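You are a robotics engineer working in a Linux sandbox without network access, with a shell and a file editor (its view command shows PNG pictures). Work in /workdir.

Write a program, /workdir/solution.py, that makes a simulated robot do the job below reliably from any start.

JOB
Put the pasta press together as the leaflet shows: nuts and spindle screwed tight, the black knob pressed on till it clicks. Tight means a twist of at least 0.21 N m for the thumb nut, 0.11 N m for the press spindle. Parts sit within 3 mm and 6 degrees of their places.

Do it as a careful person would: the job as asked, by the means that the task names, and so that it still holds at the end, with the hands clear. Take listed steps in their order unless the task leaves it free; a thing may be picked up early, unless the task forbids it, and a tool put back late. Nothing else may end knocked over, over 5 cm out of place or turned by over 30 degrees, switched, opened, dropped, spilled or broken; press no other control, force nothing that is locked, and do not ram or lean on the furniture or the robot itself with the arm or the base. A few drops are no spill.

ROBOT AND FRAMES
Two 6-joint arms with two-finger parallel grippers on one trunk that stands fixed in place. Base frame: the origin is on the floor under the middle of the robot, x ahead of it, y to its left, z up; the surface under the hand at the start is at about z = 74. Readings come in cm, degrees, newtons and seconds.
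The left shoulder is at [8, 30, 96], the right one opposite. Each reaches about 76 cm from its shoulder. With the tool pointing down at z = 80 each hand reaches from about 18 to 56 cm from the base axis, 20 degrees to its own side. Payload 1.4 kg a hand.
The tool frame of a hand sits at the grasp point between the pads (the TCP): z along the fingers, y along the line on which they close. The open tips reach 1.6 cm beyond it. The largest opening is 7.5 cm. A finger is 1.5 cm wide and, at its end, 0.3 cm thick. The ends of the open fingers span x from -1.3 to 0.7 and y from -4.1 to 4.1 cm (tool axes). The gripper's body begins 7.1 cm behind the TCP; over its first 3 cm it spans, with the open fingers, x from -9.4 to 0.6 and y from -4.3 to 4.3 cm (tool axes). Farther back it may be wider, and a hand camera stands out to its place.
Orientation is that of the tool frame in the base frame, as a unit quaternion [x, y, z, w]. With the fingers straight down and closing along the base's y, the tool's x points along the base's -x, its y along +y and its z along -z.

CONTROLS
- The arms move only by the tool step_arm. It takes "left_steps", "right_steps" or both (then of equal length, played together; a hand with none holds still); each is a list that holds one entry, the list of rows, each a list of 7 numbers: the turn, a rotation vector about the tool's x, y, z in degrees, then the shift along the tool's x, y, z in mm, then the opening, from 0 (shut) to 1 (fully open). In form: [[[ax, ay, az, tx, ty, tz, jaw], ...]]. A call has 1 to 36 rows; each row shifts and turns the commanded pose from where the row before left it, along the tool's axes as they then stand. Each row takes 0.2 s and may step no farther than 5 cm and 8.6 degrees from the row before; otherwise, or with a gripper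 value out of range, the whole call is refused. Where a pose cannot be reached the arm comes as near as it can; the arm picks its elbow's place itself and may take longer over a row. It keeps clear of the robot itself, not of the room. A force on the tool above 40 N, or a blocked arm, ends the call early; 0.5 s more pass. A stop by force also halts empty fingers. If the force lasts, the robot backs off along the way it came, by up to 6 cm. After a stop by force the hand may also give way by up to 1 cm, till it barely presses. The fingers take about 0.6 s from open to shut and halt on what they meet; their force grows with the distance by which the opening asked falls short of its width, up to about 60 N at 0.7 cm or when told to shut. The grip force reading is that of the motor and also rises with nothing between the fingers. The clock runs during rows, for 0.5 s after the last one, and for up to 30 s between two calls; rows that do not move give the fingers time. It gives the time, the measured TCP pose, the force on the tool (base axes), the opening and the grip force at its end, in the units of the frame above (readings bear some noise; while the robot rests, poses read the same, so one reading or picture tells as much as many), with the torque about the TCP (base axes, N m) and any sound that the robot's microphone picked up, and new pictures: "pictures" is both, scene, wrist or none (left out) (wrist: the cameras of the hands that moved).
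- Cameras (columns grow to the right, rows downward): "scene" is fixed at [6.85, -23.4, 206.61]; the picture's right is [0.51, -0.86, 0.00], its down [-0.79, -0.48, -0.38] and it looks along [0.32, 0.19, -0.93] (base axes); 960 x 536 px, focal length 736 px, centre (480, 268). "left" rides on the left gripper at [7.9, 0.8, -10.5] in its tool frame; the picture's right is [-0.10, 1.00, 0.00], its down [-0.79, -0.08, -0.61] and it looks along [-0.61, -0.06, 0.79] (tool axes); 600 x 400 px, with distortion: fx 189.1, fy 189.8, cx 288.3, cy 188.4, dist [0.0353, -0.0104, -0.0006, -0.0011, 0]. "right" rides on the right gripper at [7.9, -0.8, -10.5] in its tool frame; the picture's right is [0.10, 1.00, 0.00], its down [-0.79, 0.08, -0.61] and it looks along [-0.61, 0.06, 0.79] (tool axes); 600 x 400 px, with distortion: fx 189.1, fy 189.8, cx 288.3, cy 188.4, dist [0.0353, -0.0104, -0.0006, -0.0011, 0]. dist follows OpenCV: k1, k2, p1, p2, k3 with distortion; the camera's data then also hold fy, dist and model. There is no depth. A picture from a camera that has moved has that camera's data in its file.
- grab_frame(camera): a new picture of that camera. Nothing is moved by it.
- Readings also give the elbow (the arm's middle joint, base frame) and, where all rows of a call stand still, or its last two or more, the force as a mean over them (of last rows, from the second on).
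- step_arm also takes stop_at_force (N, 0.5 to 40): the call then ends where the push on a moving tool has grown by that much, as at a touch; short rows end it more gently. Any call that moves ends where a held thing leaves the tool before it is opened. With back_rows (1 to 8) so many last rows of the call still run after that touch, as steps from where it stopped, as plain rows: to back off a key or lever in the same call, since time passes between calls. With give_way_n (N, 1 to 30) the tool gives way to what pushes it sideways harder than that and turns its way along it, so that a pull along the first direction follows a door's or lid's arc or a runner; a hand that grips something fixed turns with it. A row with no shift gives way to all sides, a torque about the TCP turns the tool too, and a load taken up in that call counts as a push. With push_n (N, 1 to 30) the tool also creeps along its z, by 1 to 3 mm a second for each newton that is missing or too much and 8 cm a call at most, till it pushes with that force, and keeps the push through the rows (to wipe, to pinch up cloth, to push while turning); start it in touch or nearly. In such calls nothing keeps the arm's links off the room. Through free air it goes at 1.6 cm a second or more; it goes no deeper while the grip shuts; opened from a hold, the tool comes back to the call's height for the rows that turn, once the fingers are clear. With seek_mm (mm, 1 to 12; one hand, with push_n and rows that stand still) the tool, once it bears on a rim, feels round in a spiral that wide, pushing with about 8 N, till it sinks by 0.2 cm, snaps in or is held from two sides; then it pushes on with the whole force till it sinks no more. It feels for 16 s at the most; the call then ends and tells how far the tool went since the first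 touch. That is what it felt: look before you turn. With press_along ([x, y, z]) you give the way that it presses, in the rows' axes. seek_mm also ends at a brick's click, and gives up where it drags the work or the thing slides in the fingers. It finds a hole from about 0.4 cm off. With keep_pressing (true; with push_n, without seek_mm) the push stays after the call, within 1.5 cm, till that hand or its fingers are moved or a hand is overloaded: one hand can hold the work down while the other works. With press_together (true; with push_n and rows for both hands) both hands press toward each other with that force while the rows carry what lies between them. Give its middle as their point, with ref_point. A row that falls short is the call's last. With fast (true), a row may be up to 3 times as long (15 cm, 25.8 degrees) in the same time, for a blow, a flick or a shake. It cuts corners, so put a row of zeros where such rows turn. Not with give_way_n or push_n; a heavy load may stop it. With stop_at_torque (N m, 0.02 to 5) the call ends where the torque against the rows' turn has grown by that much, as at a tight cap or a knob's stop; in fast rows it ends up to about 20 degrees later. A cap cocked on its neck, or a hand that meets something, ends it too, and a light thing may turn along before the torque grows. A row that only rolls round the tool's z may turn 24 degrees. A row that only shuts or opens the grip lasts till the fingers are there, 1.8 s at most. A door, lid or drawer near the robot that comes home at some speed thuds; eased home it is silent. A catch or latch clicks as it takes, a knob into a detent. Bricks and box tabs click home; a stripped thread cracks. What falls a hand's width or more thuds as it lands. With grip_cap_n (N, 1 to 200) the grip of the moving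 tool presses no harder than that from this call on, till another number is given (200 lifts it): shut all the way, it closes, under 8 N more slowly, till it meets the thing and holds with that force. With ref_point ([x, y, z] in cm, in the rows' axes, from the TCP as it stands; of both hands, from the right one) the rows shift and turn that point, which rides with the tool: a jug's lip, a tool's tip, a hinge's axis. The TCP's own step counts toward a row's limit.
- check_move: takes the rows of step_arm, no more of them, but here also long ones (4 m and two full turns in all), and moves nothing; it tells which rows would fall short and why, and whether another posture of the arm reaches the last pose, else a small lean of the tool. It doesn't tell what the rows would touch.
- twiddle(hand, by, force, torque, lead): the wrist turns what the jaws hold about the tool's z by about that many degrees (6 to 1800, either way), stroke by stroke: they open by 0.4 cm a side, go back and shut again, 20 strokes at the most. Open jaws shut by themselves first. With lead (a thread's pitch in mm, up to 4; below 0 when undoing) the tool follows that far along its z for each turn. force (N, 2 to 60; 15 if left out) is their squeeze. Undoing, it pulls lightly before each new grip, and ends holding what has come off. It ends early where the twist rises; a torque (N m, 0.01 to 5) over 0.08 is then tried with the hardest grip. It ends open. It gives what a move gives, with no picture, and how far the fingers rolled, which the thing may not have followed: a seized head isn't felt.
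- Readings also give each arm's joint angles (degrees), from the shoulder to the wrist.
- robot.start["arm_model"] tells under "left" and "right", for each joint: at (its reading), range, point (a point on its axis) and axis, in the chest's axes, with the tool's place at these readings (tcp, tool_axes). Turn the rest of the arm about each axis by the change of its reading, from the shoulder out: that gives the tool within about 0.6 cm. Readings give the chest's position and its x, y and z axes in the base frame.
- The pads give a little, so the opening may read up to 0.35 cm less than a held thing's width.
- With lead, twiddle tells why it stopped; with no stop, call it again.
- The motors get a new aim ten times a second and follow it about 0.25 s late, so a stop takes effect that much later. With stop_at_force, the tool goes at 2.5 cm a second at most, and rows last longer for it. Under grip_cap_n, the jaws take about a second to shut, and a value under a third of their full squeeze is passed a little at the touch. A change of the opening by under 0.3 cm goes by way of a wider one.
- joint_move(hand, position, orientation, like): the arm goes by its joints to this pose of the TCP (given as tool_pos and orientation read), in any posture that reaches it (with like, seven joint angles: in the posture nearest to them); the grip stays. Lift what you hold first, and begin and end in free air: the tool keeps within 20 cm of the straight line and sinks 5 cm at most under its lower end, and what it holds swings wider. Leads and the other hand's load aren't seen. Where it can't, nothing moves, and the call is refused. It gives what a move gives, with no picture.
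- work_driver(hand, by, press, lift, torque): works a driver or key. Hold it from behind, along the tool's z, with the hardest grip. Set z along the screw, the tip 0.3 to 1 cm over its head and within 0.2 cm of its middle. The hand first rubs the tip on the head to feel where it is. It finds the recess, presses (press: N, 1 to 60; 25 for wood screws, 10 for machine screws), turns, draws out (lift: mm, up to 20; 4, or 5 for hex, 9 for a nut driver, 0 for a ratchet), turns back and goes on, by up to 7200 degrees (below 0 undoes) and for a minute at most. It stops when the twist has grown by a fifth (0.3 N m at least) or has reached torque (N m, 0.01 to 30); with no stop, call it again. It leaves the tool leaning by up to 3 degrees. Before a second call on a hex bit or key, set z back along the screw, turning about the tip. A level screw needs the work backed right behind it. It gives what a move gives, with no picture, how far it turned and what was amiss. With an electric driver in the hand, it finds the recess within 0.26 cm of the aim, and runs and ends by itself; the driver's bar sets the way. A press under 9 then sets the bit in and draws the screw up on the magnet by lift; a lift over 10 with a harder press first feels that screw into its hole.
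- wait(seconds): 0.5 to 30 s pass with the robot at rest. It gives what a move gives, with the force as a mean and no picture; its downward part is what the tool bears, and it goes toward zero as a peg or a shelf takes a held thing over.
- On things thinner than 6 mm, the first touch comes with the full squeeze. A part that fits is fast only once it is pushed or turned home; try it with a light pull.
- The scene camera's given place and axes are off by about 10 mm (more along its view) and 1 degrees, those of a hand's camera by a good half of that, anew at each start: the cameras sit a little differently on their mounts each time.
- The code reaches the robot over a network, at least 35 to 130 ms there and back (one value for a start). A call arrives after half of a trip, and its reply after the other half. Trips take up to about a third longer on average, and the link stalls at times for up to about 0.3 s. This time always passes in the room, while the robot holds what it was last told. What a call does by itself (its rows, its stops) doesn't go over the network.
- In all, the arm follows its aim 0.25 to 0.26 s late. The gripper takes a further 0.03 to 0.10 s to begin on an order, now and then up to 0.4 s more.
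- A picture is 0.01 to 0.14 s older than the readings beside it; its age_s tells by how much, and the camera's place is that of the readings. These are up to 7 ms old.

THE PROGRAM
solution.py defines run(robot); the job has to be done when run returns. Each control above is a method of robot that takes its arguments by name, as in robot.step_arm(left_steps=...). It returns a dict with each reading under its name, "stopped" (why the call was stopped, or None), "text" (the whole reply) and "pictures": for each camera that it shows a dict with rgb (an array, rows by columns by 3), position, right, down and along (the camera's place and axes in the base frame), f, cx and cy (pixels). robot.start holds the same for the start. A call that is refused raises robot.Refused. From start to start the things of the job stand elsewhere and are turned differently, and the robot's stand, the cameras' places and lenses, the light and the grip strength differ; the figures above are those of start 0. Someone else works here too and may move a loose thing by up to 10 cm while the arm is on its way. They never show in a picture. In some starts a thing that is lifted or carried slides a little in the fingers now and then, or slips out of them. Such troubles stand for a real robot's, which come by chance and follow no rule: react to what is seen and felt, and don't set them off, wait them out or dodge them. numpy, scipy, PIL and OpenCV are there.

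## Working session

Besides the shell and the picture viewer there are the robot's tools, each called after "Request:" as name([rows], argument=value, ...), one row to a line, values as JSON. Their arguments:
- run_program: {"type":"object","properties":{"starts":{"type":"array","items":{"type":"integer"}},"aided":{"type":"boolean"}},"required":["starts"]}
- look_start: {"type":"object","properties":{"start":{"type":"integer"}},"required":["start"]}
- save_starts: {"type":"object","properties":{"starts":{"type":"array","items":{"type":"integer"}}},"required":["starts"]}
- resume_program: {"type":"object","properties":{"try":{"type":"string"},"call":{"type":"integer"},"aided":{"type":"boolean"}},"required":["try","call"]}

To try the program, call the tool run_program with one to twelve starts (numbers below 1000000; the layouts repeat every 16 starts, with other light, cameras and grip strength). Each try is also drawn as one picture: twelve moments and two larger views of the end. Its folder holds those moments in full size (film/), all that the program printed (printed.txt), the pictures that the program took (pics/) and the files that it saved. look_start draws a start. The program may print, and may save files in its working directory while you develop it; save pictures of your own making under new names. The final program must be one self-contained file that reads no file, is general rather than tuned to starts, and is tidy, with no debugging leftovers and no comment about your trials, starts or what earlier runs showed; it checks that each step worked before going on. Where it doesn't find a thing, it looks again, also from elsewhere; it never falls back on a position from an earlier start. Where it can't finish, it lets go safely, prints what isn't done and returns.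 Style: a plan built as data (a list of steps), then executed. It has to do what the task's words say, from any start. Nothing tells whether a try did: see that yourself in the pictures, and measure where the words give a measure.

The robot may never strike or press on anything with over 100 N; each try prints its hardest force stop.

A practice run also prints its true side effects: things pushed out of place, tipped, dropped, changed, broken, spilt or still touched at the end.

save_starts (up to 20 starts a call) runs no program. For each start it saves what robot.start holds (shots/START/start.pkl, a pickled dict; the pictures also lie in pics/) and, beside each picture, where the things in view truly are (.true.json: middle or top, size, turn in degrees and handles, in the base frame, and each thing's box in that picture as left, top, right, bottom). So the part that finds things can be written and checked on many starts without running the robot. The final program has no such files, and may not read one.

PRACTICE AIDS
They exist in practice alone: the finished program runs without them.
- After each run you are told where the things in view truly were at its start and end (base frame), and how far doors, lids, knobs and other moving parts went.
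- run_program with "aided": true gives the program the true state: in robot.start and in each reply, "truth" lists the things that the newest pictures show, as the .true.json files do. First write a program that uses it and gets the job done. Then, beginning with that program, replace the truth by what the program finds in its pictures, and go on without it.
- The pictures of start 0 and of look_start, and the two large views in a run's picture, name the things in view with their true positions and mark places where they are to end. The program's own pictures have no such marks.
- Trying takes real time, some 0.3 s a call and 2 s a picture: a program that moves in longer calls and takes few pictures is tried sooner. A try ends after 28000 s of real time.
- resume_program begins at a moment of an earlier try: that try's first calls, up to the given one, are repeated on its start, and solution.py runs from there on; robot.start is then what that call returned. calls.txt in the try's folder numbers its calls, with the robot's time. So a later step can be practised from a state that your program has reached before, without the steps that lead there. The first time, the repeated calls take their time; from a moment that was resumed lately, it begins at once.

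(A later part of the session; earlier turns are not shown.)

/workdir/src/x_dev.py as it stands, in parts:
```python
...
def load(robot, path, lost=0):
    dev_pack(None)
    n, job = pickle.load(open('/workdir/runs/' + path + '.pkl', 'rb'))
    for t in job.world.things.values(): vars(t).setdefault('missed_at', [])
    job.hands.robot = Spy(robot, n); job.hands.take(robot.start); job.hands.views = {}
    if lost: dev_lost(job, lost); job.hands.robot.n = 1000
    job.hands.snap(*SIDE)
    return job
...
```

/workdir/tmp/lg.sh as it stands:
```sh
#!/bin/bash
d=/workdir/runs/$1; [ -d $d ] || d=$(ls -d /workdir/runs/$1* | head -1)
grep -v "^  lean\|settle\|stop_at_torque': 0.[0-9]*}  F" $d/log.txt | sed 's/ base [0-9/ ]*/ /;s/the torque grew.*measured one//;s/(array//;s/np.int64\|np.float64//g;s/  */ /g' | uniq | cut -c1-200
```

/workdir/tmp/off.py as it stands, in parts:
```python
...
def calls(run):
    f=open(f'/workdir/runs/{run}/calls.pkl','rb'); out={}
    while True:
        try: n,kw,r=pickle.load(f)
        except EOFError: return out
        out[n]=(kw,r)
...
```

```bash
cd /workdir; cat src/x_dev.py; cat tmp/mo.py; cat tmp/off.py; head -c 1200 runs/040_start87/calls.txt
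```

```text
import pickle, time
np.set_printoptions(precision=2, suppress=True, linewidth=220)
CALLS = open('calls.pkl', 'wb')
KEEP = False
LOG = open('log.txt', 'w')
def note(*a):
    print(*[round(float(x), 2) if isinstance(x, float) else x for x in a], file=LOG, flush=True)
def overlay(w, v, name, k=2, extra=()):
    b, l = w.scene(v.arm); pic = v.picture
    o = Outline(pic, v.arm.camera.pose, b, range(len(l))); off, q = o.match(pic, np.full(len(o.body), 1.0))
    im = cv2.resize(np.clip(pic.rgb, 0, 255).astype(np.uint8)[..., ::-1], None, fx=k, fy=k, interpolation=cv2.INTER_CUBIC).copy()
    for i, p in enumerate(o.pixel):
        c = (0, 255, 0) if (q[i] > 0.1 and abs(off[i]) < 1) else (255, 255, 0) if q[i] > 0.1 else (255, 0, 255)
        cv2.circle(im, tuple(int(x) for x in ((p + .5) * k - .5) * 16), 8, c, -1, cv2.LINE_AA, 4)
    cv2.imwrite(name + '.jpg', im[::-1, ::-1], [cv2.IMWRITE_JPEG_QUALITY, 92])
TRUE = {'die': 'pasta die', 'barrel': 'press barrel', 'piston': 'press piston', 'yoke': 'press yoke', 'wheel': 'hand wheel', 'nut': 'thumb nut', 'spindle': 'press spindle', 'knob': 'spindle knob'}
class Spy:
    def __init__(self, robot, n=0):
        self.r, self.n, self.start, self.Refused = robot, n, robot.start, robot.Refused
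    def __getattr__(self, name):
        def call(**kw):
            self.n += 1
            r = getattr(self.r, name)(**kw)
            pickle.dump((self.n, kw, {k: v for k, v in r.items() if k != 'pictures'}), CALLS); CALLS.flush()
            extra = [l for l in r['text'].split('\n') if not l.startswith(('time_s', 'left_', 'right_', 'chest', 'left joints', 'right joints', 'stops so far'))]
            opts = {k: v for k, v in kw.items() if not k.endswith('_steps') and k not in ('pictures', 'press_along')}
            if (extra and 'pictures' not in kw) or r['stopped'] or 'heard' in r['text']:
                h = 'left' if 'left_steps' in kw else 'right'
                note(f'  #{self.n}', opts, '|'.join(extra)[:400], 'F', r[h + '_contact_force'], 'M', r[h + '_ft_torque'], 'op', r[h + '_opening'])
            return r
        return call
def dev_look(job, views):
    n = job.hands.robot.n; th = job.world.things.get(getattr(job, 'part', None))
    for v in views: overlay(job.world, v, f'o{n:04d}{v.arm.hand[0]}')
    if KEEP: dev_pack(None);pickle.dump((job.world,{v.arm.hand:job.hands.reply['pictures'][v.arm.hand] for v in views},job.hands.reply.get('truth')),open(f'v{n:04d}.pkl','wb'))
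    if th is None: return
    P = th.pose
    T = [(np.r_[np.subtract(t['centre'][:2], (50, -5 * round(job.world.trunk.pose[1, 3] / 5 + 50 * job.world.trunk.pose[1, 0] / 5))), t['foot_top_z'][0] - 74], t['tilt'], t['yaw']) for t in job.hands.reply.get('truth', []) if t['name'] == TRUE[th.kind]]
    t = min(T, key=lambda t: np.linalg.norm(t[0] - P[:3, 3])) if T else ()
    note(f'  #{n} look', th.kind, P[:3, 3], np.degrees(P[:2, 2]).round(1), round(azimuth(P[:3, 0])) if th.kind in TURN_PERIOD else '', *['%d/%d' % v.support.get(th, (0, 0)) for v in views], 'base', *['%d/%d' % v.support[job.world.things['base']] for v in views], 'true', *t)
def save(job, name):
    r, v = job.hands.robot, job.hands.views
    job.hands.robot = None; job.hands.views = None
    pickle.dump((r.n, dev_pack(job)), open(name + '.pkl', 'wb')); job.hands.robot = r; job.hands.views = v
    note('SAVED', name, 'call', r.n, 't', job.hands.reply['time_s'])
def dev_pack(job):
    import sys, types
    m = sys.modules.setdefault(Eyes.__module__, types.ModuleType(Eyes.__module__))
    for k, c in list(globals().items()):
        if isinstance(c, type): setattr(m, k, c)
    return job
def load(robot, path, lost=0):
    dev_pack(None)
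    n, job = pickle.load(open('/workdir/runs/' + path + '.pkl', 'rb'))
    for t in job.world.things.values(): vars(t).setdefault('missed_at', [])
    job.hands.robot = Spy(robot, n); job.hands.take(robot.start); job.hands.views = {}
    if lost: dev_lost(job, lost); job.hands.robot.n = 1000
    job.hands.snap(*SIDE)
    return job
def dev_key(task, by):
    tw = task.twist_felt()
    note('  play', by, tw, heading_of(task.arm.tool.pose), [(t['name'], t['yaw']) for t in task.hands.reply.get('truth', []) if t['name'] in ('hand wheel', 'press spindle')])
def dev_run(eyes, first=0, last=99, topple={}, skip=()):
    for index, step in list(enumerate(PLAN))[first:last]:
        if index in skip: continue
        if index in topple:
            with suppress(Trouble): dev_topple(eyes, index, topple[index], int(eyes.hands.reply['time_s']))
        task = step.task(eyes, step); note('==', index, step.words)
        eyes.part = step.part
        ok = accomplish(task, step.words)
        save(eyes, f's{index + 1}' if ok else 'failed')
        if not ok:
            for retreat in (task.abandon, StandClear(eyes, step).do):
                with suppress(Trouble):
                    retreat()
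            print('FAILED', step.words); return
    print('done')
def dev_lost(eyes, index, sync=True):
    t = eyes.world.things[PLAN[index].part]; t.put(t.pose, 0, 0); t.known, t.handled = False, True
    for h, arm in eyes.world.arms.items() if sync else (): eyes.hands.command[h] = arm.read; eyes.hands.jaw[h] = arm.opening
    return eyes
def dev_topple(eyes, index, tilt=70, seed=0):
    task = PLAN[index].task(eyes, PLAN[index]); eyes.part = task.part; note('== topple', task.part); eyes.search(); task.pick()
    space = Space(eyes.world, task.arm, task.gape(), [task.thing], []); rng = np.random.default_rng(seed)
    spot = space.free_spot() if task.thing.kind in ('spindle', 'barrel') else task.origin[:3, 3] * [1, 1, 0]
    for up in range(0, 24):
        if up == 12: spot = space.free_spot()
        up %= 12
        for az in rng.uniform(-180, 180, 12):
            cost, place = space.easiest(task.pinches(shifted(resting(task.thing.kind, az, tilt), spot + up * UP), task.way.lean), 2)
            if cost < 4: break
        if cost < 4: break
    note('  topple at', up, az, spot)
    if place is None: task.abandon(); return eyes
    eyes.hands.travel(task.hand, shifted(place, 3 * UP)); task.glide(place); eyes.hands.gripped[task.hand] = 0
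    eyes.hands.set_jaw(task.hand, task.gape()); dev_lost(eyes, index, False); task.glide(shifted(place, 8 * UP))
    return eyes
def dev_drops(counts, near=0.5):
    global ATTEMPTS
    ATTEMPTS = 7
    carry = SetDown.carry
    def dropping(self):
        if counts.get(self.part, 0) <= 0 or self.over_its_place(): return carry(self)
        counts[self.part] -= 1; rng = np.random.default_rng(int(100 * self.hands.reply['time_s']))
        self.offset = np.zeros(3); goal = self.carrying_pose(self.spec.entry + 1.7 + rng.uniform(0, 3))
        goal = shifted(goal, (self.arm.tool.pose[:3, 3] - goal[:3, 3]) * [1, 1, 0] * rng.uniform(0.05, near) + np.r_[rng.normal(0, 1, 2), 0])
        self.hands.travel(self.hand, goal); note('DROP', self.part, self.thing.pose[:3, 3])
        self.hands.gripped[self.hand] = 0; self.hands.set_jaw(self.hand, self.arm.opening + 0.8)
        t = self.thing; t.put(t.pose, 0, 0); t.known = False
        self.hands.set_jaw(self.hand, 0.0); raise Trouble('dropped by the harness')
    SetDown.carry = dropping
"""mo.py run:name ... -> tmp/a.png montage of overlay pictures (2 per row); name may have @x,y,w crop"""
import sys,cv2,glob,numpy as np
ims=[]
for a in sys.argv[1:]:
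    run,n=a.split(':'); crop=None
    if '@' in n: n,c=n.split('@'); crop=list(map(int,c.split(',')))
    f=f'/workdir/runs/{run}/'+(n if '.' in n else f'o{int(n[:-1]):04d}{n[-1]}.jpg'); im=cv2.imread(glob.glob(f)[0])
    if crop: x,y,w=crop; im=im[max(y-w//3,0):y+w//3,max(x-w//2,0):x+w//2]
    im=cv2.resize(im,(780,520),interpolation=cv2.INTER_AREA if im.shape[1]>780 else cv2.INTER_CUBIC); cv2.putText(im,a,(5,18),0,.55,(0,255,255),1); ims.append(im)
if len(ims)%2: ims.append(ims[0]*0)
cv2.imwrite('/workdir/tmp/a.png',np.vstack([np.hstack(ims[i:i+2]) for i in range(0,len(ims),2)]))
import sys,os,pickle,types,time,subprocess
os.chdir('/workdir/tmp')
m=types.ModuleType('<run_path>');sys.modules['<run_path>']=m
src=open('/workdir/solution.py').read()
exec(compile(src,'/workdir/solution.py','exec'),m.__dict__)
m.note=lambda *a:print(*a)
globals().update({k:v for k,v in m.__dict__.items() if not k.startswith('__')})
def J(path): return pickle.load(open('/workdir/runs/'+path+'.pkl','rb'))[1]
import json,glob
def calls(run):
    f=open(f'/workdir/runs/{run}/calls.pkl','rb'); out={}
    while True:
        try: n,kw,r=pickle.load(f)
        except EOFError: return out
        out[n]=(kw,r)
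def view_at(w,run,n,hand,C=None):
    C=C or calls(run); ns=[k for k,(kw,r) in C.items() if 'pictures' in kw and hand+'_steps' in kw]
    files=sorted(glob.glob(f'/workdir/runs/{run}/pics/*_{hand}.png'),key=lambda f:int(os.path.basename(f).split('_')[0]))
    f=files[len(files)-len(ns)+ns.index(n)]; d=json.load(open(f[:-3]+'json')); d['rgb']=cv2.imread(f)[...,::-1]; r=C[n][1]
    for h,arm in w.arms.items():
        arm.follow(frame(Rotation.from_quat(r[h+'_orientation']).as_matrix(),r[h+'_tool_pos']),np.delete(r[h+'_joint angles'],2),r[h+'_opening'])
    return View(w.arms[hand],d)
1 1.7 s step_arm
2 3.1 s step_arm
3 4.1 s step_arm
4 5.8 s step_arm
5 7.5 s step_arm
6 8.5 s step_arm
7 9.9 s step_arm
8 11.3 s step_arm
9 12.7 s step_arm
10 43.8 s step_arm
11 47.1 s step_arm
12 48.1 s step_arm
13 49.0 s step_arm
14 51.2 s step_arm
15 52.0 s step_arm
16 53.8 s step_arm
17 54.6 s step_arm
18 59.6 s step_arm
19 60.4 s step_arm
20 65.1 s step_arm
21 66.7 s step_arm
22 68.5 s step_arm
23 69.3 s step_arm
24 75.8 s step_arm
25 79.0 s step_arm
26 80.4 s step_arm
27 81.2 s step_arm
28 84.9 s step_arm
29 89.2 s step_arm
30 93.2 s step_arm
31 94.0 s step_arm
32 99.0 s step_arm
33 103.0 s step_arm
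34 107.2 s step_arm
35 108.0 s step_arm
36 110.6 s step_arm
37 111.3 s step_arm
38 113.3 s step_arm
39 114.9 s step_arm
40 115.7 s step_arm
41 118.1 s step_arm
42 119.3 s step_arm
43 120.7 s step_arm
44 121.5 s step_arm
45 131.1 s step_arm
46 133.9 s step_arm
47 137.3 s step_arm
48 138.3 s step_arm
49 139.1 s step_arm
50 141.0 s step_arm
51 141.8 s step_arm
52 144.0 s step_arm
53 144.8 s step_arm
54 149.2 s step_arm
55 150.1 s step_arm
56 154.7 s step_arm
57 155.9 s step_arm
58 157.9 s step_arm
59 158.7 s step_arm
60 164.3 s step_arm
61 170.0 s step_arm
62 172.8 s step_arm
63 173.6
```

```bash
cd /workdir; tmp/lg.sh 039_start8 | grep -A12 "DROP barrel" | cut -c1-100; grep -A2 merits runs/039_start8/log.txt | head -24 | cut -c1-230; ls runs/039_start8/*.jpg | tail -24 | xargs -n1 basename | tr '\n' ' '; for s in 2 3 9; do echo; ls runs/039_start$s/*.jpg | tail -12 | xargs -n1 basename | tr '\n' ' '; done
```

```text
DROP barrel [-0.57 16.61 9.55]
TROUBLE dropped by the harness
 #65 look barrel [ 0.97 16. 11.01] [-3.4 1.5] 0/0 0/0 true [ 6.9 13.6 -0.4] 90 -119.0
 #68 look barrel [ 0.97 16. 11.01] [-3.4 1.5] 0/0 0/0 true [ 6.9 13.6 -0.4] 90 -119.0
 #71 look barrel [ 0.97 16. 11.01] [-3.4 1.5] 0/0 0/0 true [ 6.9 13.6 -0.4] 90 -119.0
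 find barrel True [10.73 11.58 2.79] [-0.87 0.49 -0. ] (0.55, [0.55], ((94), (128)))
 #74 look barrel [10.71 11.58 2.79] [-50.1 27.9] 0/0 true [ 6.9 13.6 -0.4] 90 -119.0
 merits [0.32 0.3 0.36 0.44 0.25 0.37 0.4 0.35 0.38 0.39 0.38 0.37 0.35 0.47 0.3 0.33 0.36 0.31 0.31
 0.37 0.46 0.37 0.28 0.44 0.47 0.6 0.39 0.28 0.28 0.37 0.41 0.35 0.38 0.58 0.4 0.31 0.29 0.47 0.42 0
 0.3 0.43 0.36 0.47 0.47 0.44 0.37 0.27 0.37 0.35 0.36 0.32 0.37 0.37 0.37 0.44 0.46 0.4 0.39 0.46 0
 examined True [ 3.72 15.6 2.62] [ 0.77 -0.54 0.34] ((75), (126))
 #74 look barrel [ 3.72 15.6 2.62] [ 44. -31.] 75/126 true [ 6.9 13.6 -0.4] 90 -119.0
 grip 10.39 left 115 -35.17 -80.83 False [-0.71 0. -0.71] [-0.42 0. -0.91]
  merits [0.32 0.3  0.36 0.44 0.25 0.37 0.4  0.35 0.38 0.39 0.38 0.37 0.35 0.47 0.3  0.33 0.36 0.31 0.31 0.34 0.31 0.34 0.38 0.39 0.33 0.39 0.33 0.34 0.42 0.39 0.51 0.58 0.42 0.48 0.34 0.24 0.4  0.37 0.32 0.36 0.44 0.41 0.36
 0.37 0.46 0.37 0.28 0.44 0.47 0.6  0.39 0.28 0.28 0.37 0.41 0.35 0.38 0.58 0.4  0.31 0.29 0.47 0.42 0.36 0.38 0.52 0.36 0.32 0.32 0.41 0.4  0.45 0.46 0.56 0.46 0.35 0.32 0.37 0.34 0.32 0.33 0.43 0.34 0.35 0.42 0.26
 0.3  0.43 0.36 0.47 0.47 0.44 0.37 0.27 0.37 0.35 0.36 0.32 0.37 0.37 0.37 0.44 0.46 0.4  0.39 0.46 0.38]
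--
  merits [0.31 0.26 0.36 0.45 0.32 0.4  0.46 0.42 0.31 0.42 0.36 0.41 0.34 0.43 0.42 0.31 0.36 0.34 0.34 0.33 0.29 0.34 0.29 0.35 0.39 0.37 0.33 0.29 0.42 0.37 0.41 0.62 0.65 0.4  0.38 0.3  0.34 0.35 0.36 0.38 0.5  0.46 0.35
 0.26 0.39 0.39 0.42 0.42 0.37 0.57 0.43 0.33 0.27 0.31 0.47 0.39 0.4  0.62 0.42 0.31 0.28 0.46 0.45 0.39 0.36 0.52 0.36 0.3  0.41 0.29 0.44 0.41 0.48 0.59 0.45 0.35 0.31 0.35 0.35 0.33 0.35 0.39 0.36 0.33 0.38 0.36
 0.36 0.45 0.36 0.44 0.66 0.34 0.37 0.29 0.35 0.33 0.28 0.33 0.32 0.41 0.39 0.41 0.46 0.41 0.43 0.43 0.47]
--
  merits [0.35 0.27 0.39 0.41 0.26 0.44 0.42 0.28 0.32 0.39 0.39 0.41 0.45 0.5  0.4  0.35 0.3  0.35 0.34 0.34 0.37 0.41 0.36 0.36 0.47 0.36 0.31 0.28 0.42 0.43 0.42 0.62 0.53 0.57 0.37 0.42 0.38 0.37 0.41 0.3  0.41 0.56 0.42
 0.35 0.4  0.38 0.41 0.41 0.46 0.64 0.53 0.28 0.35 0.33 0.4  0.46 0.4  0.64 0.48 0.32 0.3  0.43 0.56 0.42 0.42 0.54 0.39 0.31 0.4  0.29 0.45 0.44 0.43 0.6  0.53 0.39 0.39 0.35 0.36 0.34 0.4  0.44 0.48 0.44 0.4  0.29
 0.41 0.46 0.46 0.43 0.61 0.38 0.37 0.35 0.31 0.31 0.35 0.32 0.37 0.36 0.38 0.41 0.44 0.45 0.38 0.46 0.44]
o0071r.jpg o0074l.jpg o0076l.jpg o0080l.jpg o0080r.jpg o0083l.jpg o0083r.jpg o0086l.jpg o0086r.jpg o0089l.jpg o0092l.jpg o0096l.jpg o0096r.jpg o0099l.jpg o0099r.jpg o0102l.jpg o0102r.jpg o0105l.jpg o0110r.jpg o0112r.jpg o0114r.jpg o0116r.jpg o0120r.jpg o0124r.jpg 
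o0470l.jpg o0470r.jpg o0473l.jpg o0473r.jpg o0477l.jpg o0481l.jpg o0481r.jpg o0484l.jpg o0484r.jpg o0487l.jpg o0487r.jpg o0491l.jpg 
o0269l.jpg o0269r.jpg o0272l.jpg o0272r.jpg o0277l.jpg o0277r.jpg o0280l.jpg o0280r.jpg o0283l.jpg o0283r.jpg o0286l.jpg o0286r.jpg 
o0285l.jpg o0285r.jpg o0288l.jpg o0288r.jpg o0293l.jpg o0293r.jpg o0296l.jpg o0296r.jpg o0299l.jpg o0299r.jpg o0302l.jpg o0302r.jpg 
```

View /workdir/runs/040_start84/film.png

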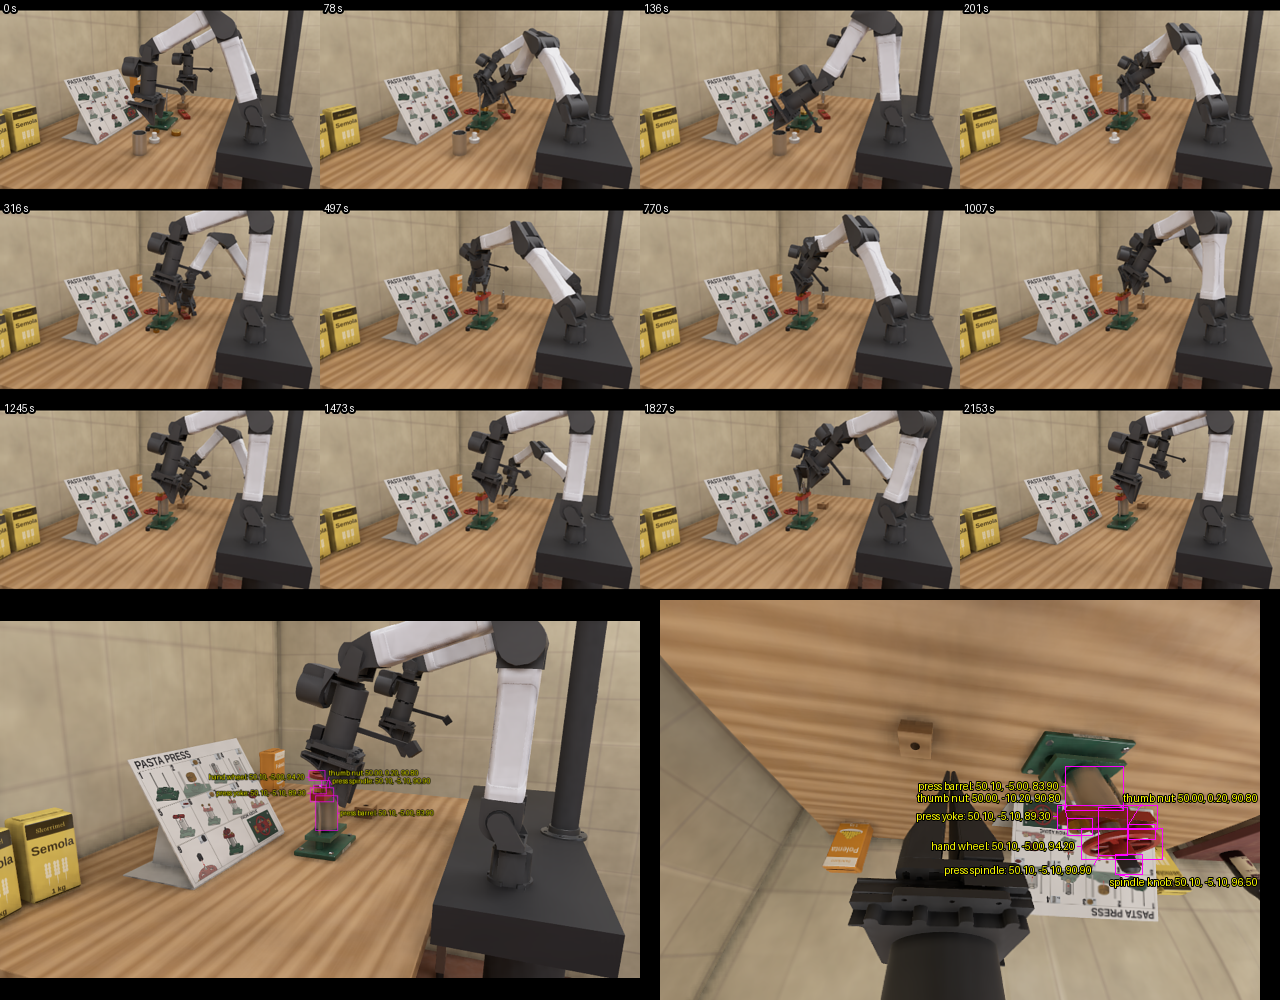

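```bash
cd /workdir; python - <<'E'
import glob,json,os
for f in sorted(glob.glob('runs/040_start84/pics/*_right.json'),key=lambda f:int(os.path.basename(f).split('_')[0])):
    n=int(os.path.basename(f).split('_')[0])
    if 540<n<720: d=json.load(open(f)); print(n,[round(x) for x in d['position']],end='; ')
E
python tmp/mo.py 039_start8:74l 039_start2:491l 039_start3:269r 039_start9:288r
```

```text
554 [49, -23, 95]; 560 [45, -23, 100]; 562 [45, -23, 100]; 572 [45, -23, 100]; 578 [50, -23, 98]; 580 [49, -23, 96]; 589 [49, -24, 95]; 590 [49, -24, 95]; 596 [37, -36, 93]; 598 [37, -36, 91]; 600 [37, -37, 88]; 602 [37, -37, 88]; 607 [36, -36, 92]; 614 [25, -28, 107]; 617 [34, -23, 103]; 620 [35, -30, 103]; 623 [46, -46, 89]; 626 [51, -54, 93]; 628 [50, -54, 91]; 630 [50, -54, 87]; 632 [50, -54, 88]; 637 [50, -54, 92]; 639 [50, -54, 90]; 641 [50, -54, 87]; 643 [50, -54, 88]; 649 [52, -53, 93]; 651 [52, -53, 91]; 655 [25, -28, 107]; 658 [33, -23, 103]; 661 [34, -29, 103]; 665 [45, -46, 89]; 667 [40, -47, 91]; 671 [24, -28, 107]; 674 [34, -23, 102]; 677 [33, -29, 104]; 680 [45, -46, 89]; 682 [48, -45, 93]; 685 [48, -45, 92]; 687 [48, -45, 89]; 689 [48, -45, 89]; 693 [48, -45, 92]; 697 [37, -8, 94]; 701 [38, -8, 93]; 703 [38, -7, 93]; 706 [38, -7, 92]; 708 [38, -7, 94]; 709 [38, -7, 94]; 714 [38, -8, 93]; 718 [37, -8, 93]; 
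```

View /workdir/tmp/a.png

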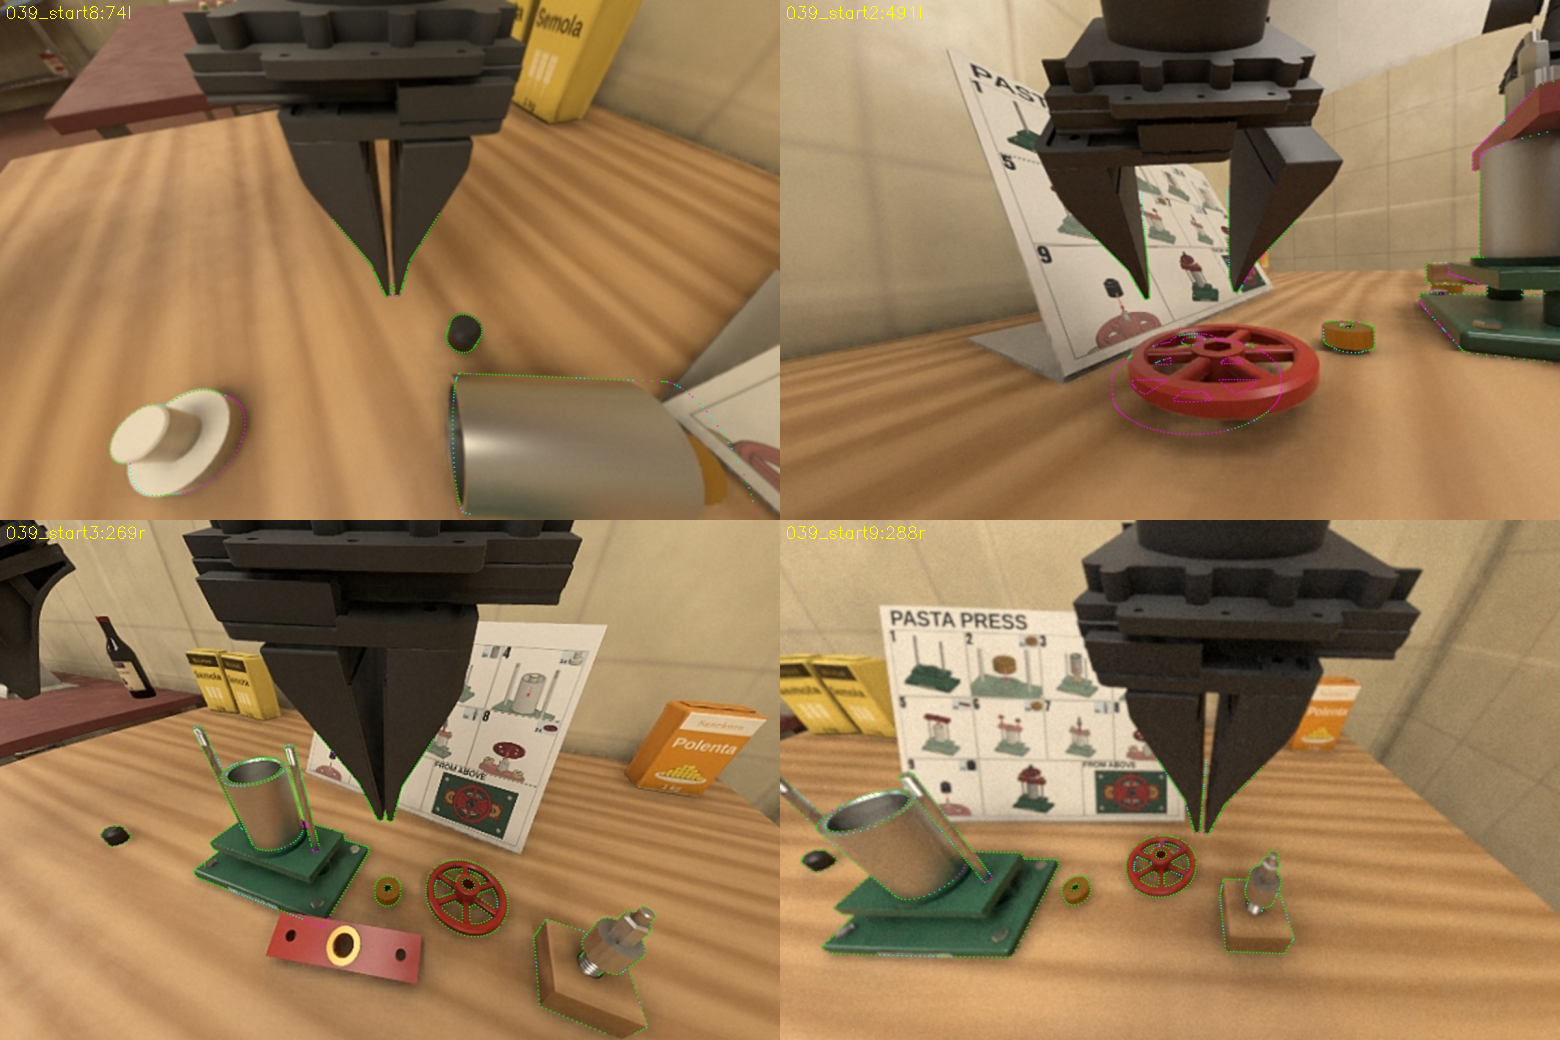

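```bash
cd /workdir; python tmp/mo.py 040_start84:pics/617_right.png 040_start84:pics/623_right.png 040_start84:pics/632_right.png 040_start84:pics/643_right.png 040_start84:pics/667_right.png 040_start84:pics/689_right.png; python -c "
import cv2,numpy as np
a=cv2.imread('/workdir/tmp/a.png');cv2.imwrite('/workdir/tmp/a.png',cv2.resize(np.vstack([np.hstack([a[i*520:(i+1)*520,j*780:(j+1)*780][::-1,::-1] for j in range(2)]) for i in range(3)]),None,fx=.8,fy=.8,interpolation=cv2.INTER_AREA))"
```

```text
(no output)
```

View /workdir/tmp/a.png

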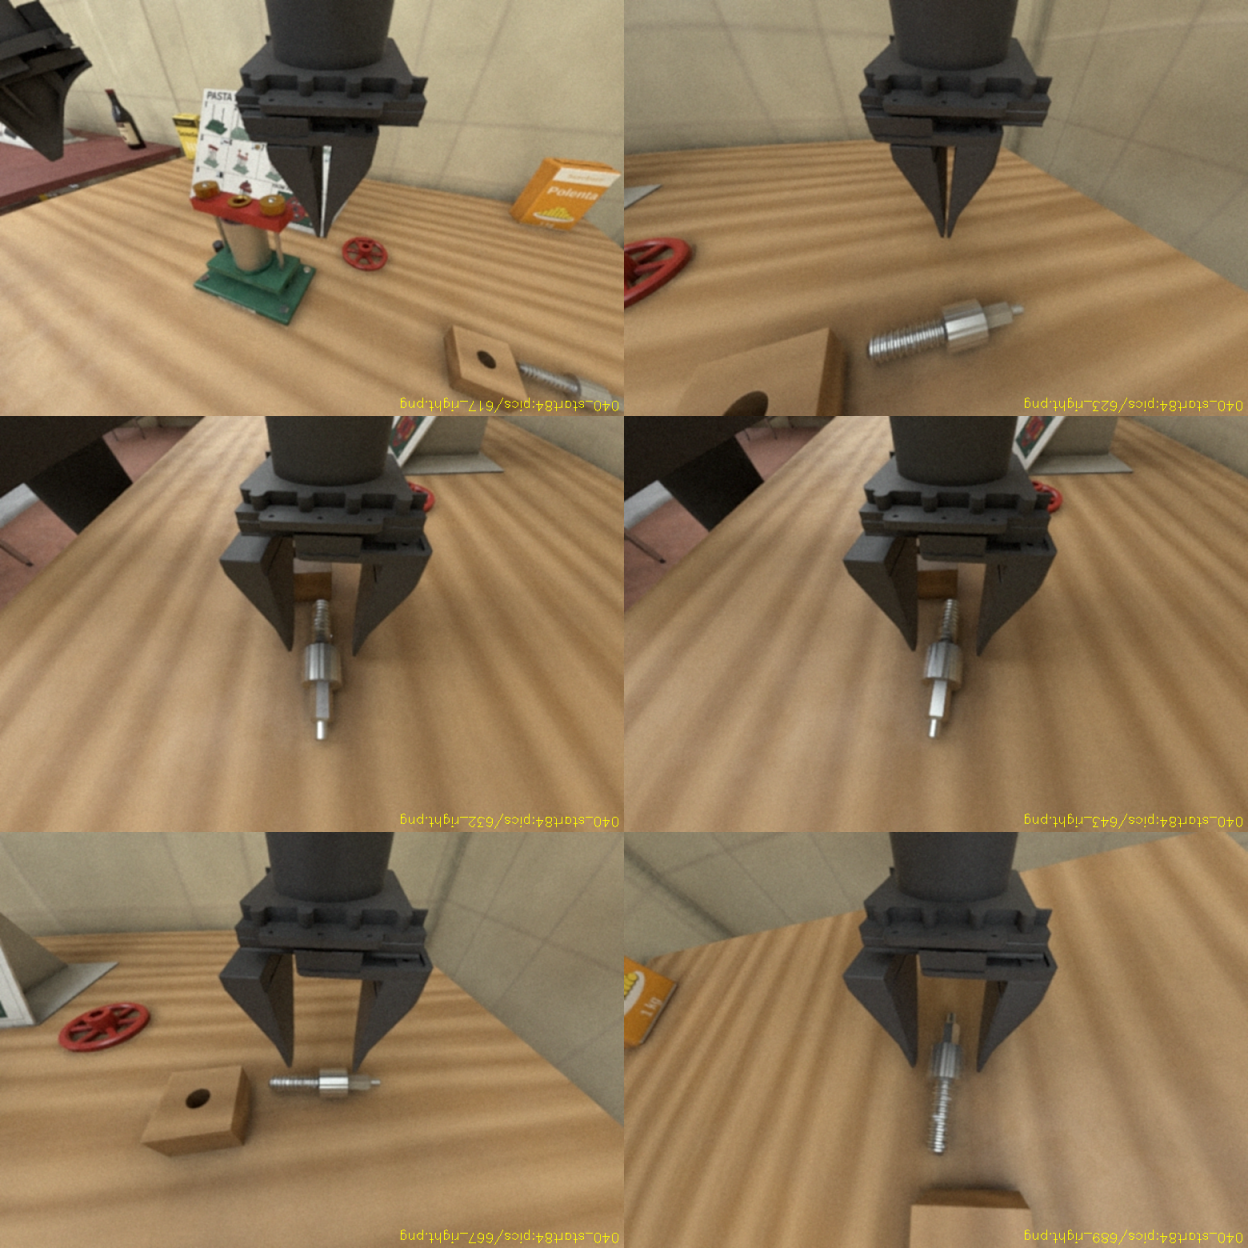

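```bash
cd /workdir; cat > tmp/slips.py <<'E'
import glob,pickle,re,numpy as np
for d in sorted(glob.glob('runs/*/calls.pkl')):
    log=open(d.replace('calls.pkl','log.txt')).read() if glob.glob(d.replace('calls.pkl','log.txt')) else ''
    kinds=re.findall(r'TROUBLE the (\w+) slipped',log)
    if not kinds: continue
    f=open(d,'rb'); C=[]
    while True:
        try: C.append(pickle.load(f))
        except Exception: break
    k=0
    for i,(n,kw,r) in enumerate(C):
        if r['stopped'] and 'left the tool' in r['stopped'] and k<len(kinds):
            h='left' if 'left hand' in r['stopped'] else 'right'; kind=kinds[k]; k+=1
            p=np.array(r[h+'_tool_pos']); t=None
            for _,_,r2 in C[i+1:i+16]:
                T=[t for t in r2.get('truth',[]) if t['name'].split()[-1]==kind and t['centre'][2]<88]
                if T: t=min(T,key=lambda t:np.linalg.norm(np.array(t['centre'])[:2]-p[:2])); 
            print(d.split('/')[1],kind,(p-[50,-5,74]).round(0),'->',t and ((np.array(t['centre'])-[50,-5,74]).round(0),t['tilt']))
E
python tmp/slips.py; cat src/d_picture.py | sed -n 1,141p
```

```text
027_start13 piston [-4.  5. 21.] -> (array([-18.,   8.,   2.]), 0)
028_start40 yoke [ -7. -11.  17.] -> (array([-12., -19.,   1.]), 0)
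028_start40 nut [-3. -7. 25.] -> (array([ -1., -13.,   1.]), 0)
029_start50 nut [11. 11.  6.] -> (array([11., 11.,  1.]), 0)
029_start51 nut [  0. -13.  18.] -> (array([  0., -15.,   1.]), 0)
029_start51 nut [-1. -7. 23.] -> (array([ -1., -11.,   1.]), 0)
029_start54 nut [ 6.  7. 21.] -> (array([15., 10.,  1.]), 180)
029_start55 nut [ -0. -11.  22.] -> (array([  1., -18.,   1.]), 0)
029_start55 knob [ 5. 13. 25.] -> (array([ 7., 20.,  1.]), 0)
034_start66 nut [ 5.  7. 22.] -> (array([7., 9., 1.]), 151)
035_start66 nut [-3. 14. 18.] -> (array([-7., 26.,  1.]), 180)
036_start13 nut [ 3. 12. 23.] -> (array([  4., -10.,   1.]), 0)
036_start13 nut [ 0. 17. 20.] -> (array([ 6., 18.,  1.]), 90)
036_start4 barrel [-1. 35. 12.] -> (array([-3., 35.,  4.]), 0)
039_start12 spindle [-2. -2. 28.] -> (array([-30., -45.,   1.]), 91)
039_start17 barrel [-10.  32.  12.] -> (array([-10.,  33.,   4.]), 0)
039_start17 yoke [-6. -4. 23.] -> (array([-9., -6.,  1.]), 0)
from c_models import *  # build:drop

TABLE_Z = 74.0
WOOD_RGB = np.array([175.0, 130.0, 85.0])
SCORED = (GREEN, RED, BRASS, WHITE, BLACK, HOLLOW)


def ramp(value, low, high):
    return np.clip((value - low) / (high - low), 0.0, 1.0)


class Picture:
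    """A camera picture with its lens, its given pose and a colour score for each paint."""

    def __init__(self, data):
        self.rgb = np.asarray(data["rgb"], np.float32)
        self.focal = np.array([data["f"], data.get("fy", data["f"])], float)
        self.middle = np.array([data["cx"], data["cy"]], float) - 0.5
        self.dist = np.asarray(data["dist"] if data.get("dist") is not None else np.zeros(5), float)
        axes = Rotation.from_matrix(np.c_[data["right"], data["down"], data["along"]]).as_matrix()
        self.given = frame(axes, data["position"])
        self.size = np.array(self.rgb.shape[1::-1])
        self.grade()

    def project(self, points):
        depth = np.maximum(points[..., 2], 1e-3)
        x, y = np.clip(points[..., 0] / depth, -9, 9), np.clip(points[..., 1] / depth, -9, 9)
        (k1, k2, p1, p2, k3), (fx, fy), (cx, cy) = self.dist.tolist(), self.focal.tolist(), self.middle.tolist()
        r2 = np.minimum(x * x + y * y, 5.0)
        scale = 1 + r2 * (k1 + r2 * (k2 + r2 * k3)) + 2 * (p1 * y + p2 * x)
        return np.stack([(x * scale + p2 * r2) * fx + cx, (y * scale + p1 * r2) * fy + cy], -1)

    def rays(self, pixels):
        flat = ((np.asarray(pixels, float) - self.middle) / self.focal).reshape(-1, 1, 2)
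        flat = cv2.undistortPoints(flat, np.eye(3), self.dist).reshape(-1, 2)
        return unit(np.c_[flat, np.ones(len(flat))])

    def shows(self, pixels, margin=0.0):
        half = (self.size - 1) / 2
        return (np.abs(pixels[..., 0] - half[0]) <= half[0] - margin) & (np.abs(pixels[..., 1] - half[1]) <= half[1] - margin)

    def grade(self):
        """Balance the colours on the wooden table top and score every pixel for each paint."""
        spots = np.array([(x, y, TABLE_Z) for x in np.arange(25, 70, 1.5) for y in np.arange(-50, 42, 1.5)])
        pixels = self.project(apply(inv(self.given), spots))
        colours = sample(self.rgb, pixels[self.shows(pixels)][None])[0] if self.shows(pixels).any() else np.zeros((0, 3))
        colours = colours[(colours[:, 0] > 1.12 * colours[:, 1]) & (colours[:, 1] > 1.15 * colours[:, 2])]
        colours = colours[colours[:, 1] > 60]
        if len(colours) > 30:
            self.rgb = self.rgb * (WOOD_RGB / np.median(colours, 0)).astype(np.float32)
        r, g, b = np.moveaxis(np.log(cv2.GaussianBlur(self.rgb, (0, 0), 0.6) + 8.0), 2, 0)
        u, v = r - g, g - b
        level = np.exp(np.maximum(r, g))
        self.score = np.zeros((HIDDEN + 1,) + self.rgb.shape[:2], np.float32)
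        self.score[ROOM] = ramp(np.abs(u - 0.32), 0.2, 0.12) * ramp(np.abs(v - 0.42), 0.26, 0.15) * ramp(level, 55, 100)
        self.score[GREEN] = ramp(-u, 0.02, 0.2) * ramp(level, 170, 140)
        self.score[RED] = ramp(u - v, 0.2, 0.45) * ramp(u, 0.4, 0.6)
        self.score[BRASS] = ramp(v, 0.52, 0.68) * ramp(v - u, 0.0, 0.15)
        self.score[WHITE] = ramp(u + v, 0.45, 0.3) * ramp(level, 105, 135)
        self.score[BLACK] = ramp(level, 105, 80) * ramp(u + v, 0.7, 0.5) * ramp(u, -0.2, -0.05)
        self.score[HOLLOW] = ramp(level, 130, 80)
        self.grey = (ramp(u + v, 0.68, 0.48) * ramp(level, 45, 70)).astype(np.float32)


def sample(image, pixels):
    pixels = np.ascontiguousarray(pixels, np.float32)
    return cv2.remap(image, pixels, None, cv2.INTER_LINEAR, borderMode=cv2.BORDER_REPLICATE)


class Outline:
    """Visible points on the borders between paints, as a camera should see them."""

    def __init__(self, picture, camera, bodies, wanted):
        eye, to_camera = camera[:3, 3], inv(camera)
        parts = [(np.zeros(0, int), np.zeros((0, 3)), np.zeros((0, 3)), np.zeros((0, 3)), np.zeros(0, int))]
        for index in wanted:
            solids, pose = bodies[index]
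            o, T = apply(inv(pose), eye), to_camera @ pose
            for k, solid in enumerate(solids):
                step = 2.0 * max(np.linalg.norm(solid.centre - o), 8.0) / picture.focal[0]
                for points, tangents in solid.edges(o, step):
                    parts.append((np.full(len(points), index), points, apply(T, points), tangents @ T[:3, :3].T, np.full(len(points), k)))
        self.body, self.local, self.seen, tangents, self.solid = (np.concatenate(column) for column in zip(*parts))
        self.pixel = picture.project(self.seen)
        self.normal = unit(picture.project(self.seen + 0.01 * tangents) - self.pixel)[:, ::-1] * [1, -1]
        self.keep((self.seen[:, 2] > 2.0) & picture.shows(self.pixel, 4))
        self.inner = self.outer = np.zeros(len(self.body), int)
        self.clear = np.zeros(len(self.body), bool)
        if not len(self.body):
            return
        offsets = np.array([-2.6, -1.2, -0.15, 0.15, 1.2, 2.6])
        rays = picture.rays(self.pixel + offsets[:, None, None] * self.normal) @ camera[:3, :3].T
        depth, paint, owner = (a.reshape(len(offsets), -1) for a in cast(bodies, eye, rays))
        distance = np.linalg.norm(self.seen, axis=1)
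        flip = np.where(owner[2] == owner[3], np.abs(depth[3] - distance) < np.abs(depth[2] - distance),
                        owner[3] == self.body)
        self.normal[flip] *= -1
        depth, paint, owner = (np.where(flip, a[::-1], a) for a in (depth, paint, owner))
        self.inner, self.outer = paint[2], paint[3]
        self.clear = (paint[0] == paint[2]) & (paint[5] == paint[3])
        self.keep((owner[2] == self.body) & (np.abs(depth[2] - distance) < 0.03 * distance)
                  & (depth[3] > 0.985 * distance) & (paint[2] != paint[3]) & (paint[1] == paint[2])
                  & (paint[4] == paint[3]) & (paint != HIDDEN).all(0) & ((paint[2] != WHITE) | (paint[3] != PAPER))
                  & ((paint[2] != GLARE) | (owner[3] == self.body)))
        self.keep(np.sort(np.unique(self.pixel // 2, axis=0, return_index=True)[1]))

    def keep(self, which):
        for name, value in vars(self).items():
            setattr(self, name, value[which])

    def match(self, picture, spread):
        """For each point, how far along its normal the picture has that border, and how plainly."""
        reach = np.ceil(min(3 * spread.max(), 24.0)) + 4
        s = np.arange(-reach, reach + 0.25, 0.5)
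        line = self.pixel[:, None] + s[:, None] * self.normal[:, None]
        across = self.normal[:, None, ::-1] * [1, -1]
        colour = sum(sample(picture.rgb, line + k * across) for k in (-0.8, 0, 0.8)) / 3
        cell = np.clip(np.rint(line).astype(int), 0, picture.size - 1)
        first, second = (picture.score[paint[:, None], cell[..., 1], cell[..., 0]] for paint in (self.inner, self.outer))
        before, after = (lambda a: a[:, :-8]), (lambda a: a[:, 8:])
        jump = after(colour) - before(colour)
        slope = cv2.sepFilter2D(colour, -1, np.array([-1, -2, -1.7, 0, 1.7, 2, 1]) / 8.7, np.ones(1))[:, 4:-4]
        strength = np.maximum((slope * unit(jump)).sum(2), 0)
        fit = np.maximum(before(first) - after(first), after(second) - before(second))
        plain = ~np.isin(self.inner, SCORED) & ~np.isin(self.outer, SCORED)
        fit = np.where(plain[:, None], 0.5, fit)
        quality = np.maximum(fit, 0) * strength / (strength + 6.0)
        peak = np.zeros(strength.shape, bool)
        peak[:, 1:-1] = (strength[:, 1:-1] >= strength[:, :-2]) & (strength[:, 1:-1] > strength[:, 2:])
        s = s[4:-4]
        merit = peak * quality * np.sqrt(strength) * np.exp(-0.25 * (s / spread[:, None]) ** 2) * (np.abs(s) <= 3 * spread[:, None])
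        rows, at = np.arange(len(merit)), np.clip(merit.argmax(1), 1, len(s) - 2)
        a, b, c = ((slope[rows, at + k] * unit(jump[rows, at])).sum(1) for k in (-1, 0, 1))
        offset = s[at] + 0.5 * np.clip(0.5 * (a - c) / np.minimum(a - 2 * b + c, -1e-6), -1, 1)
        return offset, np.where(merit[rows, at] > 0, quality[rows, at], 0.0)

    def leverage(self, picture):
        """Pixels along the normal for a turn and a shift of each point in the camera's frame."""
        pull = np.stack([((picture.project(self.seen + 1e-3 * axis) - self.pixel) * self.normal).sum(1)
                         for axis in np.eye(3)], 1) / 1e-3
        return np.c_[np.cross(self.seen, pull), pull]
```

```bash
cd /workdir; cat tmp/ex2.py tmp/dev.sh; grep -c "examined" runs/*/log.txt | grep -v ":0" | sed 's/runs\///;s/\/log.txt//' | tr '\n' ' '; cat tmp/fallen.py; cat src/a_geom.py | sed -n 1,70p
```

```text
exec(open('/workdir/tmp/off.py').read())
import re
m.note=lambda *a:None
def truth(r): return [(np.array(t['centre'])-[50,-5,74],t['tilt']) for t in r.get('truth',[]) if t['name']=='thumb nut']
rng=np.random.default_rng(0)
for run in sys.argv[1:]:
    run,most=run.split(':'); most=int(most); C=calls(run); full=open(f'/workdir/runs/{run}/log.txt').read(); L=full.split('== 5 ')[1]
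    groups=[[int(x) for x in re.findall(r'#(\d+) look nut.*\n  merits',part)] for part in L.split('  examined')]
    for ns in [g for g in groups if len(g)==2][:most]:
        saves=[(int(n),s) for s,n in re.findall(r'SAVED (s\d+) call (\d+)',full) if int(n)<ns[0]]
        w=J(run+'/'+saves[-1][1]).world; t=w.things['left nut' if saves[-1][1]=='s5' else 'right nut']; t.known=True; t.handled=True
        p,tilt=min(truth(C[ns[0]][1]),key=lambda e:np.linalg.norm(e[0]-[0,8,2]))
        t.put(shifted(resting('nut',0,180-tilt),np.r_[p[:2]+rng.normal(0,.15,2),1.35]),0,0)
        poses=rests_nearby(w,t); merits=np.zeros(len(poses)); print(run,ns,p,tilt,len(poses))
        for n in ns:
            t.known=False; v=view_at(w,run,n,'left' if 'left_steps' in C[n][0] else 'right',C); w.fit(v); t.known=True; t0=time.time()
            for k,p in enumerate(poses): t.put_on_table(p); merits[k]+=merit(w,[v],t)
            t.put_on_table(poses[merits.argmax()]); ok=w.fit(v,need=t,least=.5)
            print('   ',round(time.time()-t0),[(round(merits[k],2),round(np.degrees(np.arccos(poses[k][2,2]))),round(apply(poses[k],MIDDLE['nut'])[2],1)) for k in np.argsort(-merits)[:4]],ok,'%d/%d'%v.support[t],flush=True)
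#!/bin/bash
cd /workdir; python build.py src/x_dev.py src/x_run.py; sed -i "s/print(f\"Trouble in the step '{words}': {trouble}.\")/pass/" solution.py; date
030_start54:1 031_start1:4 031_start12:8 031_start2:4 031_start3:3 032_start1:5 032_start12:23 032_start2:2 032_start5:5 034_start66:9 035_start66:5 036_start1:18 036_start10:12 036_start13:9 036_start14:8 036_start4:12 036_start7:11 037_start4:2 038_start10:1 039_start0:1 039_start11:1 039_start12:1 039_start17:3 039_start2:1 039_start20:2 039_start6:6 039_start8:3 039_start9:1 import sys,copy
ARG=sys.argv[1:]; sys.argv=sys.argv[:2]+sys.argv[4:]
__name__='x'; exec(open('/workdir/tmp/fake.py').read())
def examine(self,t):
    tilt=np.degrees(np.arccos(t.pose[2,2])); tilt=min([0]+FALLEN_TILTS.get(t.kind,[]),key=lambda a:abs(a-tilt))
    t.put(shifted(resting(t.kind,azimuth(t.pose[:3,2]),tilt),apply(t.pose,MIDDLE[t.kind])*[1,1,0]),0,0)
Eyes.examine=examine
msgs=[]; m.print=lambda s:msgs.append(s.split(': ')[-1][-22:])
rng=np.random.default_rng(int(ARG[2]))
for S in map(int,ARG[0].split(',')):
    f,e=make(S)
    for i,step in list(enumerate(PLAN))[1:]:
        kind=e.world.things[step.part].kind if step.part else None
        if issubclass(step.task,SetDown) and kind in FALLEN_TILTS and (ARG[1]=='all' or kind in ARG[1]):
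            e2=copy.deepcopy(e); t=e2.world.things[step.part]; t0=time.time()
            pts=Space(e2.world,e2.world.arms['left'],0,[t]).points
            while True:
                p=t.pose[:3,3]*[1,1,0]+np.r_[rng.uniform(-1,1,2)*(9 if kind=='spindle' else 5),0]; az=rng.uniform(-180,180); tilt=rng.choice(FALLEN_TILTS[kind])
                P=shifted(resting(kind,az,tilt),p)
                if cdist(apply(P,SKIN[kind]),pts).min()>1.0: break
            t.put(P,0,0); msgs.clear(); task=step.task(e2,step); ok=accomplish(task,step.words)
            print(S,kind,p[:2].round(),round(az),tilt,'OK' if ok else 'FAIL',task.way and (task.way.hand[0],task.way.lean),round(time.time()-t0),msgs[:4],flush=True)
        accomplish(step.task(e,step),step.words)
import numpy as np
import cv2
from scipy.spatial.transform import Rotation

UP = np.array([0.0, 0.0, 1.0])
DOWN = np.diag([-1.0, 1.0, -1.0])
SIDE = {"left": -1.0, "right": 1.0}
OTHER = {"left": "right", "right": "left"}


def rot(vector):
    """Rotation matrix of a rotation vector in radians."""
    return cv2.Rodrigues(np.asarray(vector, float))[0]


def rotvec(matrix):
    return Rotation.from_matrix(matrix).as_rotvec()


def turn(axis, degrees):
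    return rot(np.eye(3)["xyz".index(axis)] * np.radians(degrees))


def frame(R=np.eye(3), p=(0.0, 0.0, 0.0)):
    T = np.eye(4)
    T[:3, :3], T[:3, 3] = R, p
    return T


def inv(T):
    return frame(T[:3, :3].T, -T[:3, :3].T @ T[:3, 3])


def apply(T, points):
    return np.asarray(points, float) @ T[:3, :3].T + T[:3, 3]


def shifted(T, by):
    return frame(T[:3, :3], T[:3, 3] + by)


def twist(v):
    """The pose that a small turn v[:3] and shift v[3:] lead to."""
    return frame(rot(v[:3]), v[3:])


def untwist(T):
    return np.r_[rotvec(T[:3, :3]), T[:3, 3]]


def adjoint(T):
    """Carries a small turn and shift from the frame T into the frame that T is given in."""
    A = np.zeros((6, 6))
    A[:3, :3] = A[3:, 3:] = T[:3, :3]
    A[3:, :3] = np.cross(T[:3, 3], T[:3, :3].T).T
    return A


def unit(v):
    return v / np.maximum(np.linalg.norm(v, axis=-1, keepdims=True), 1e-12)


def azimuth(v):
    return np.degrees(np.arctan2(v[1], v[0]))


def wrap(degrees, period=360.0):
    return (degrees + period / 2) % period - period / 2
```

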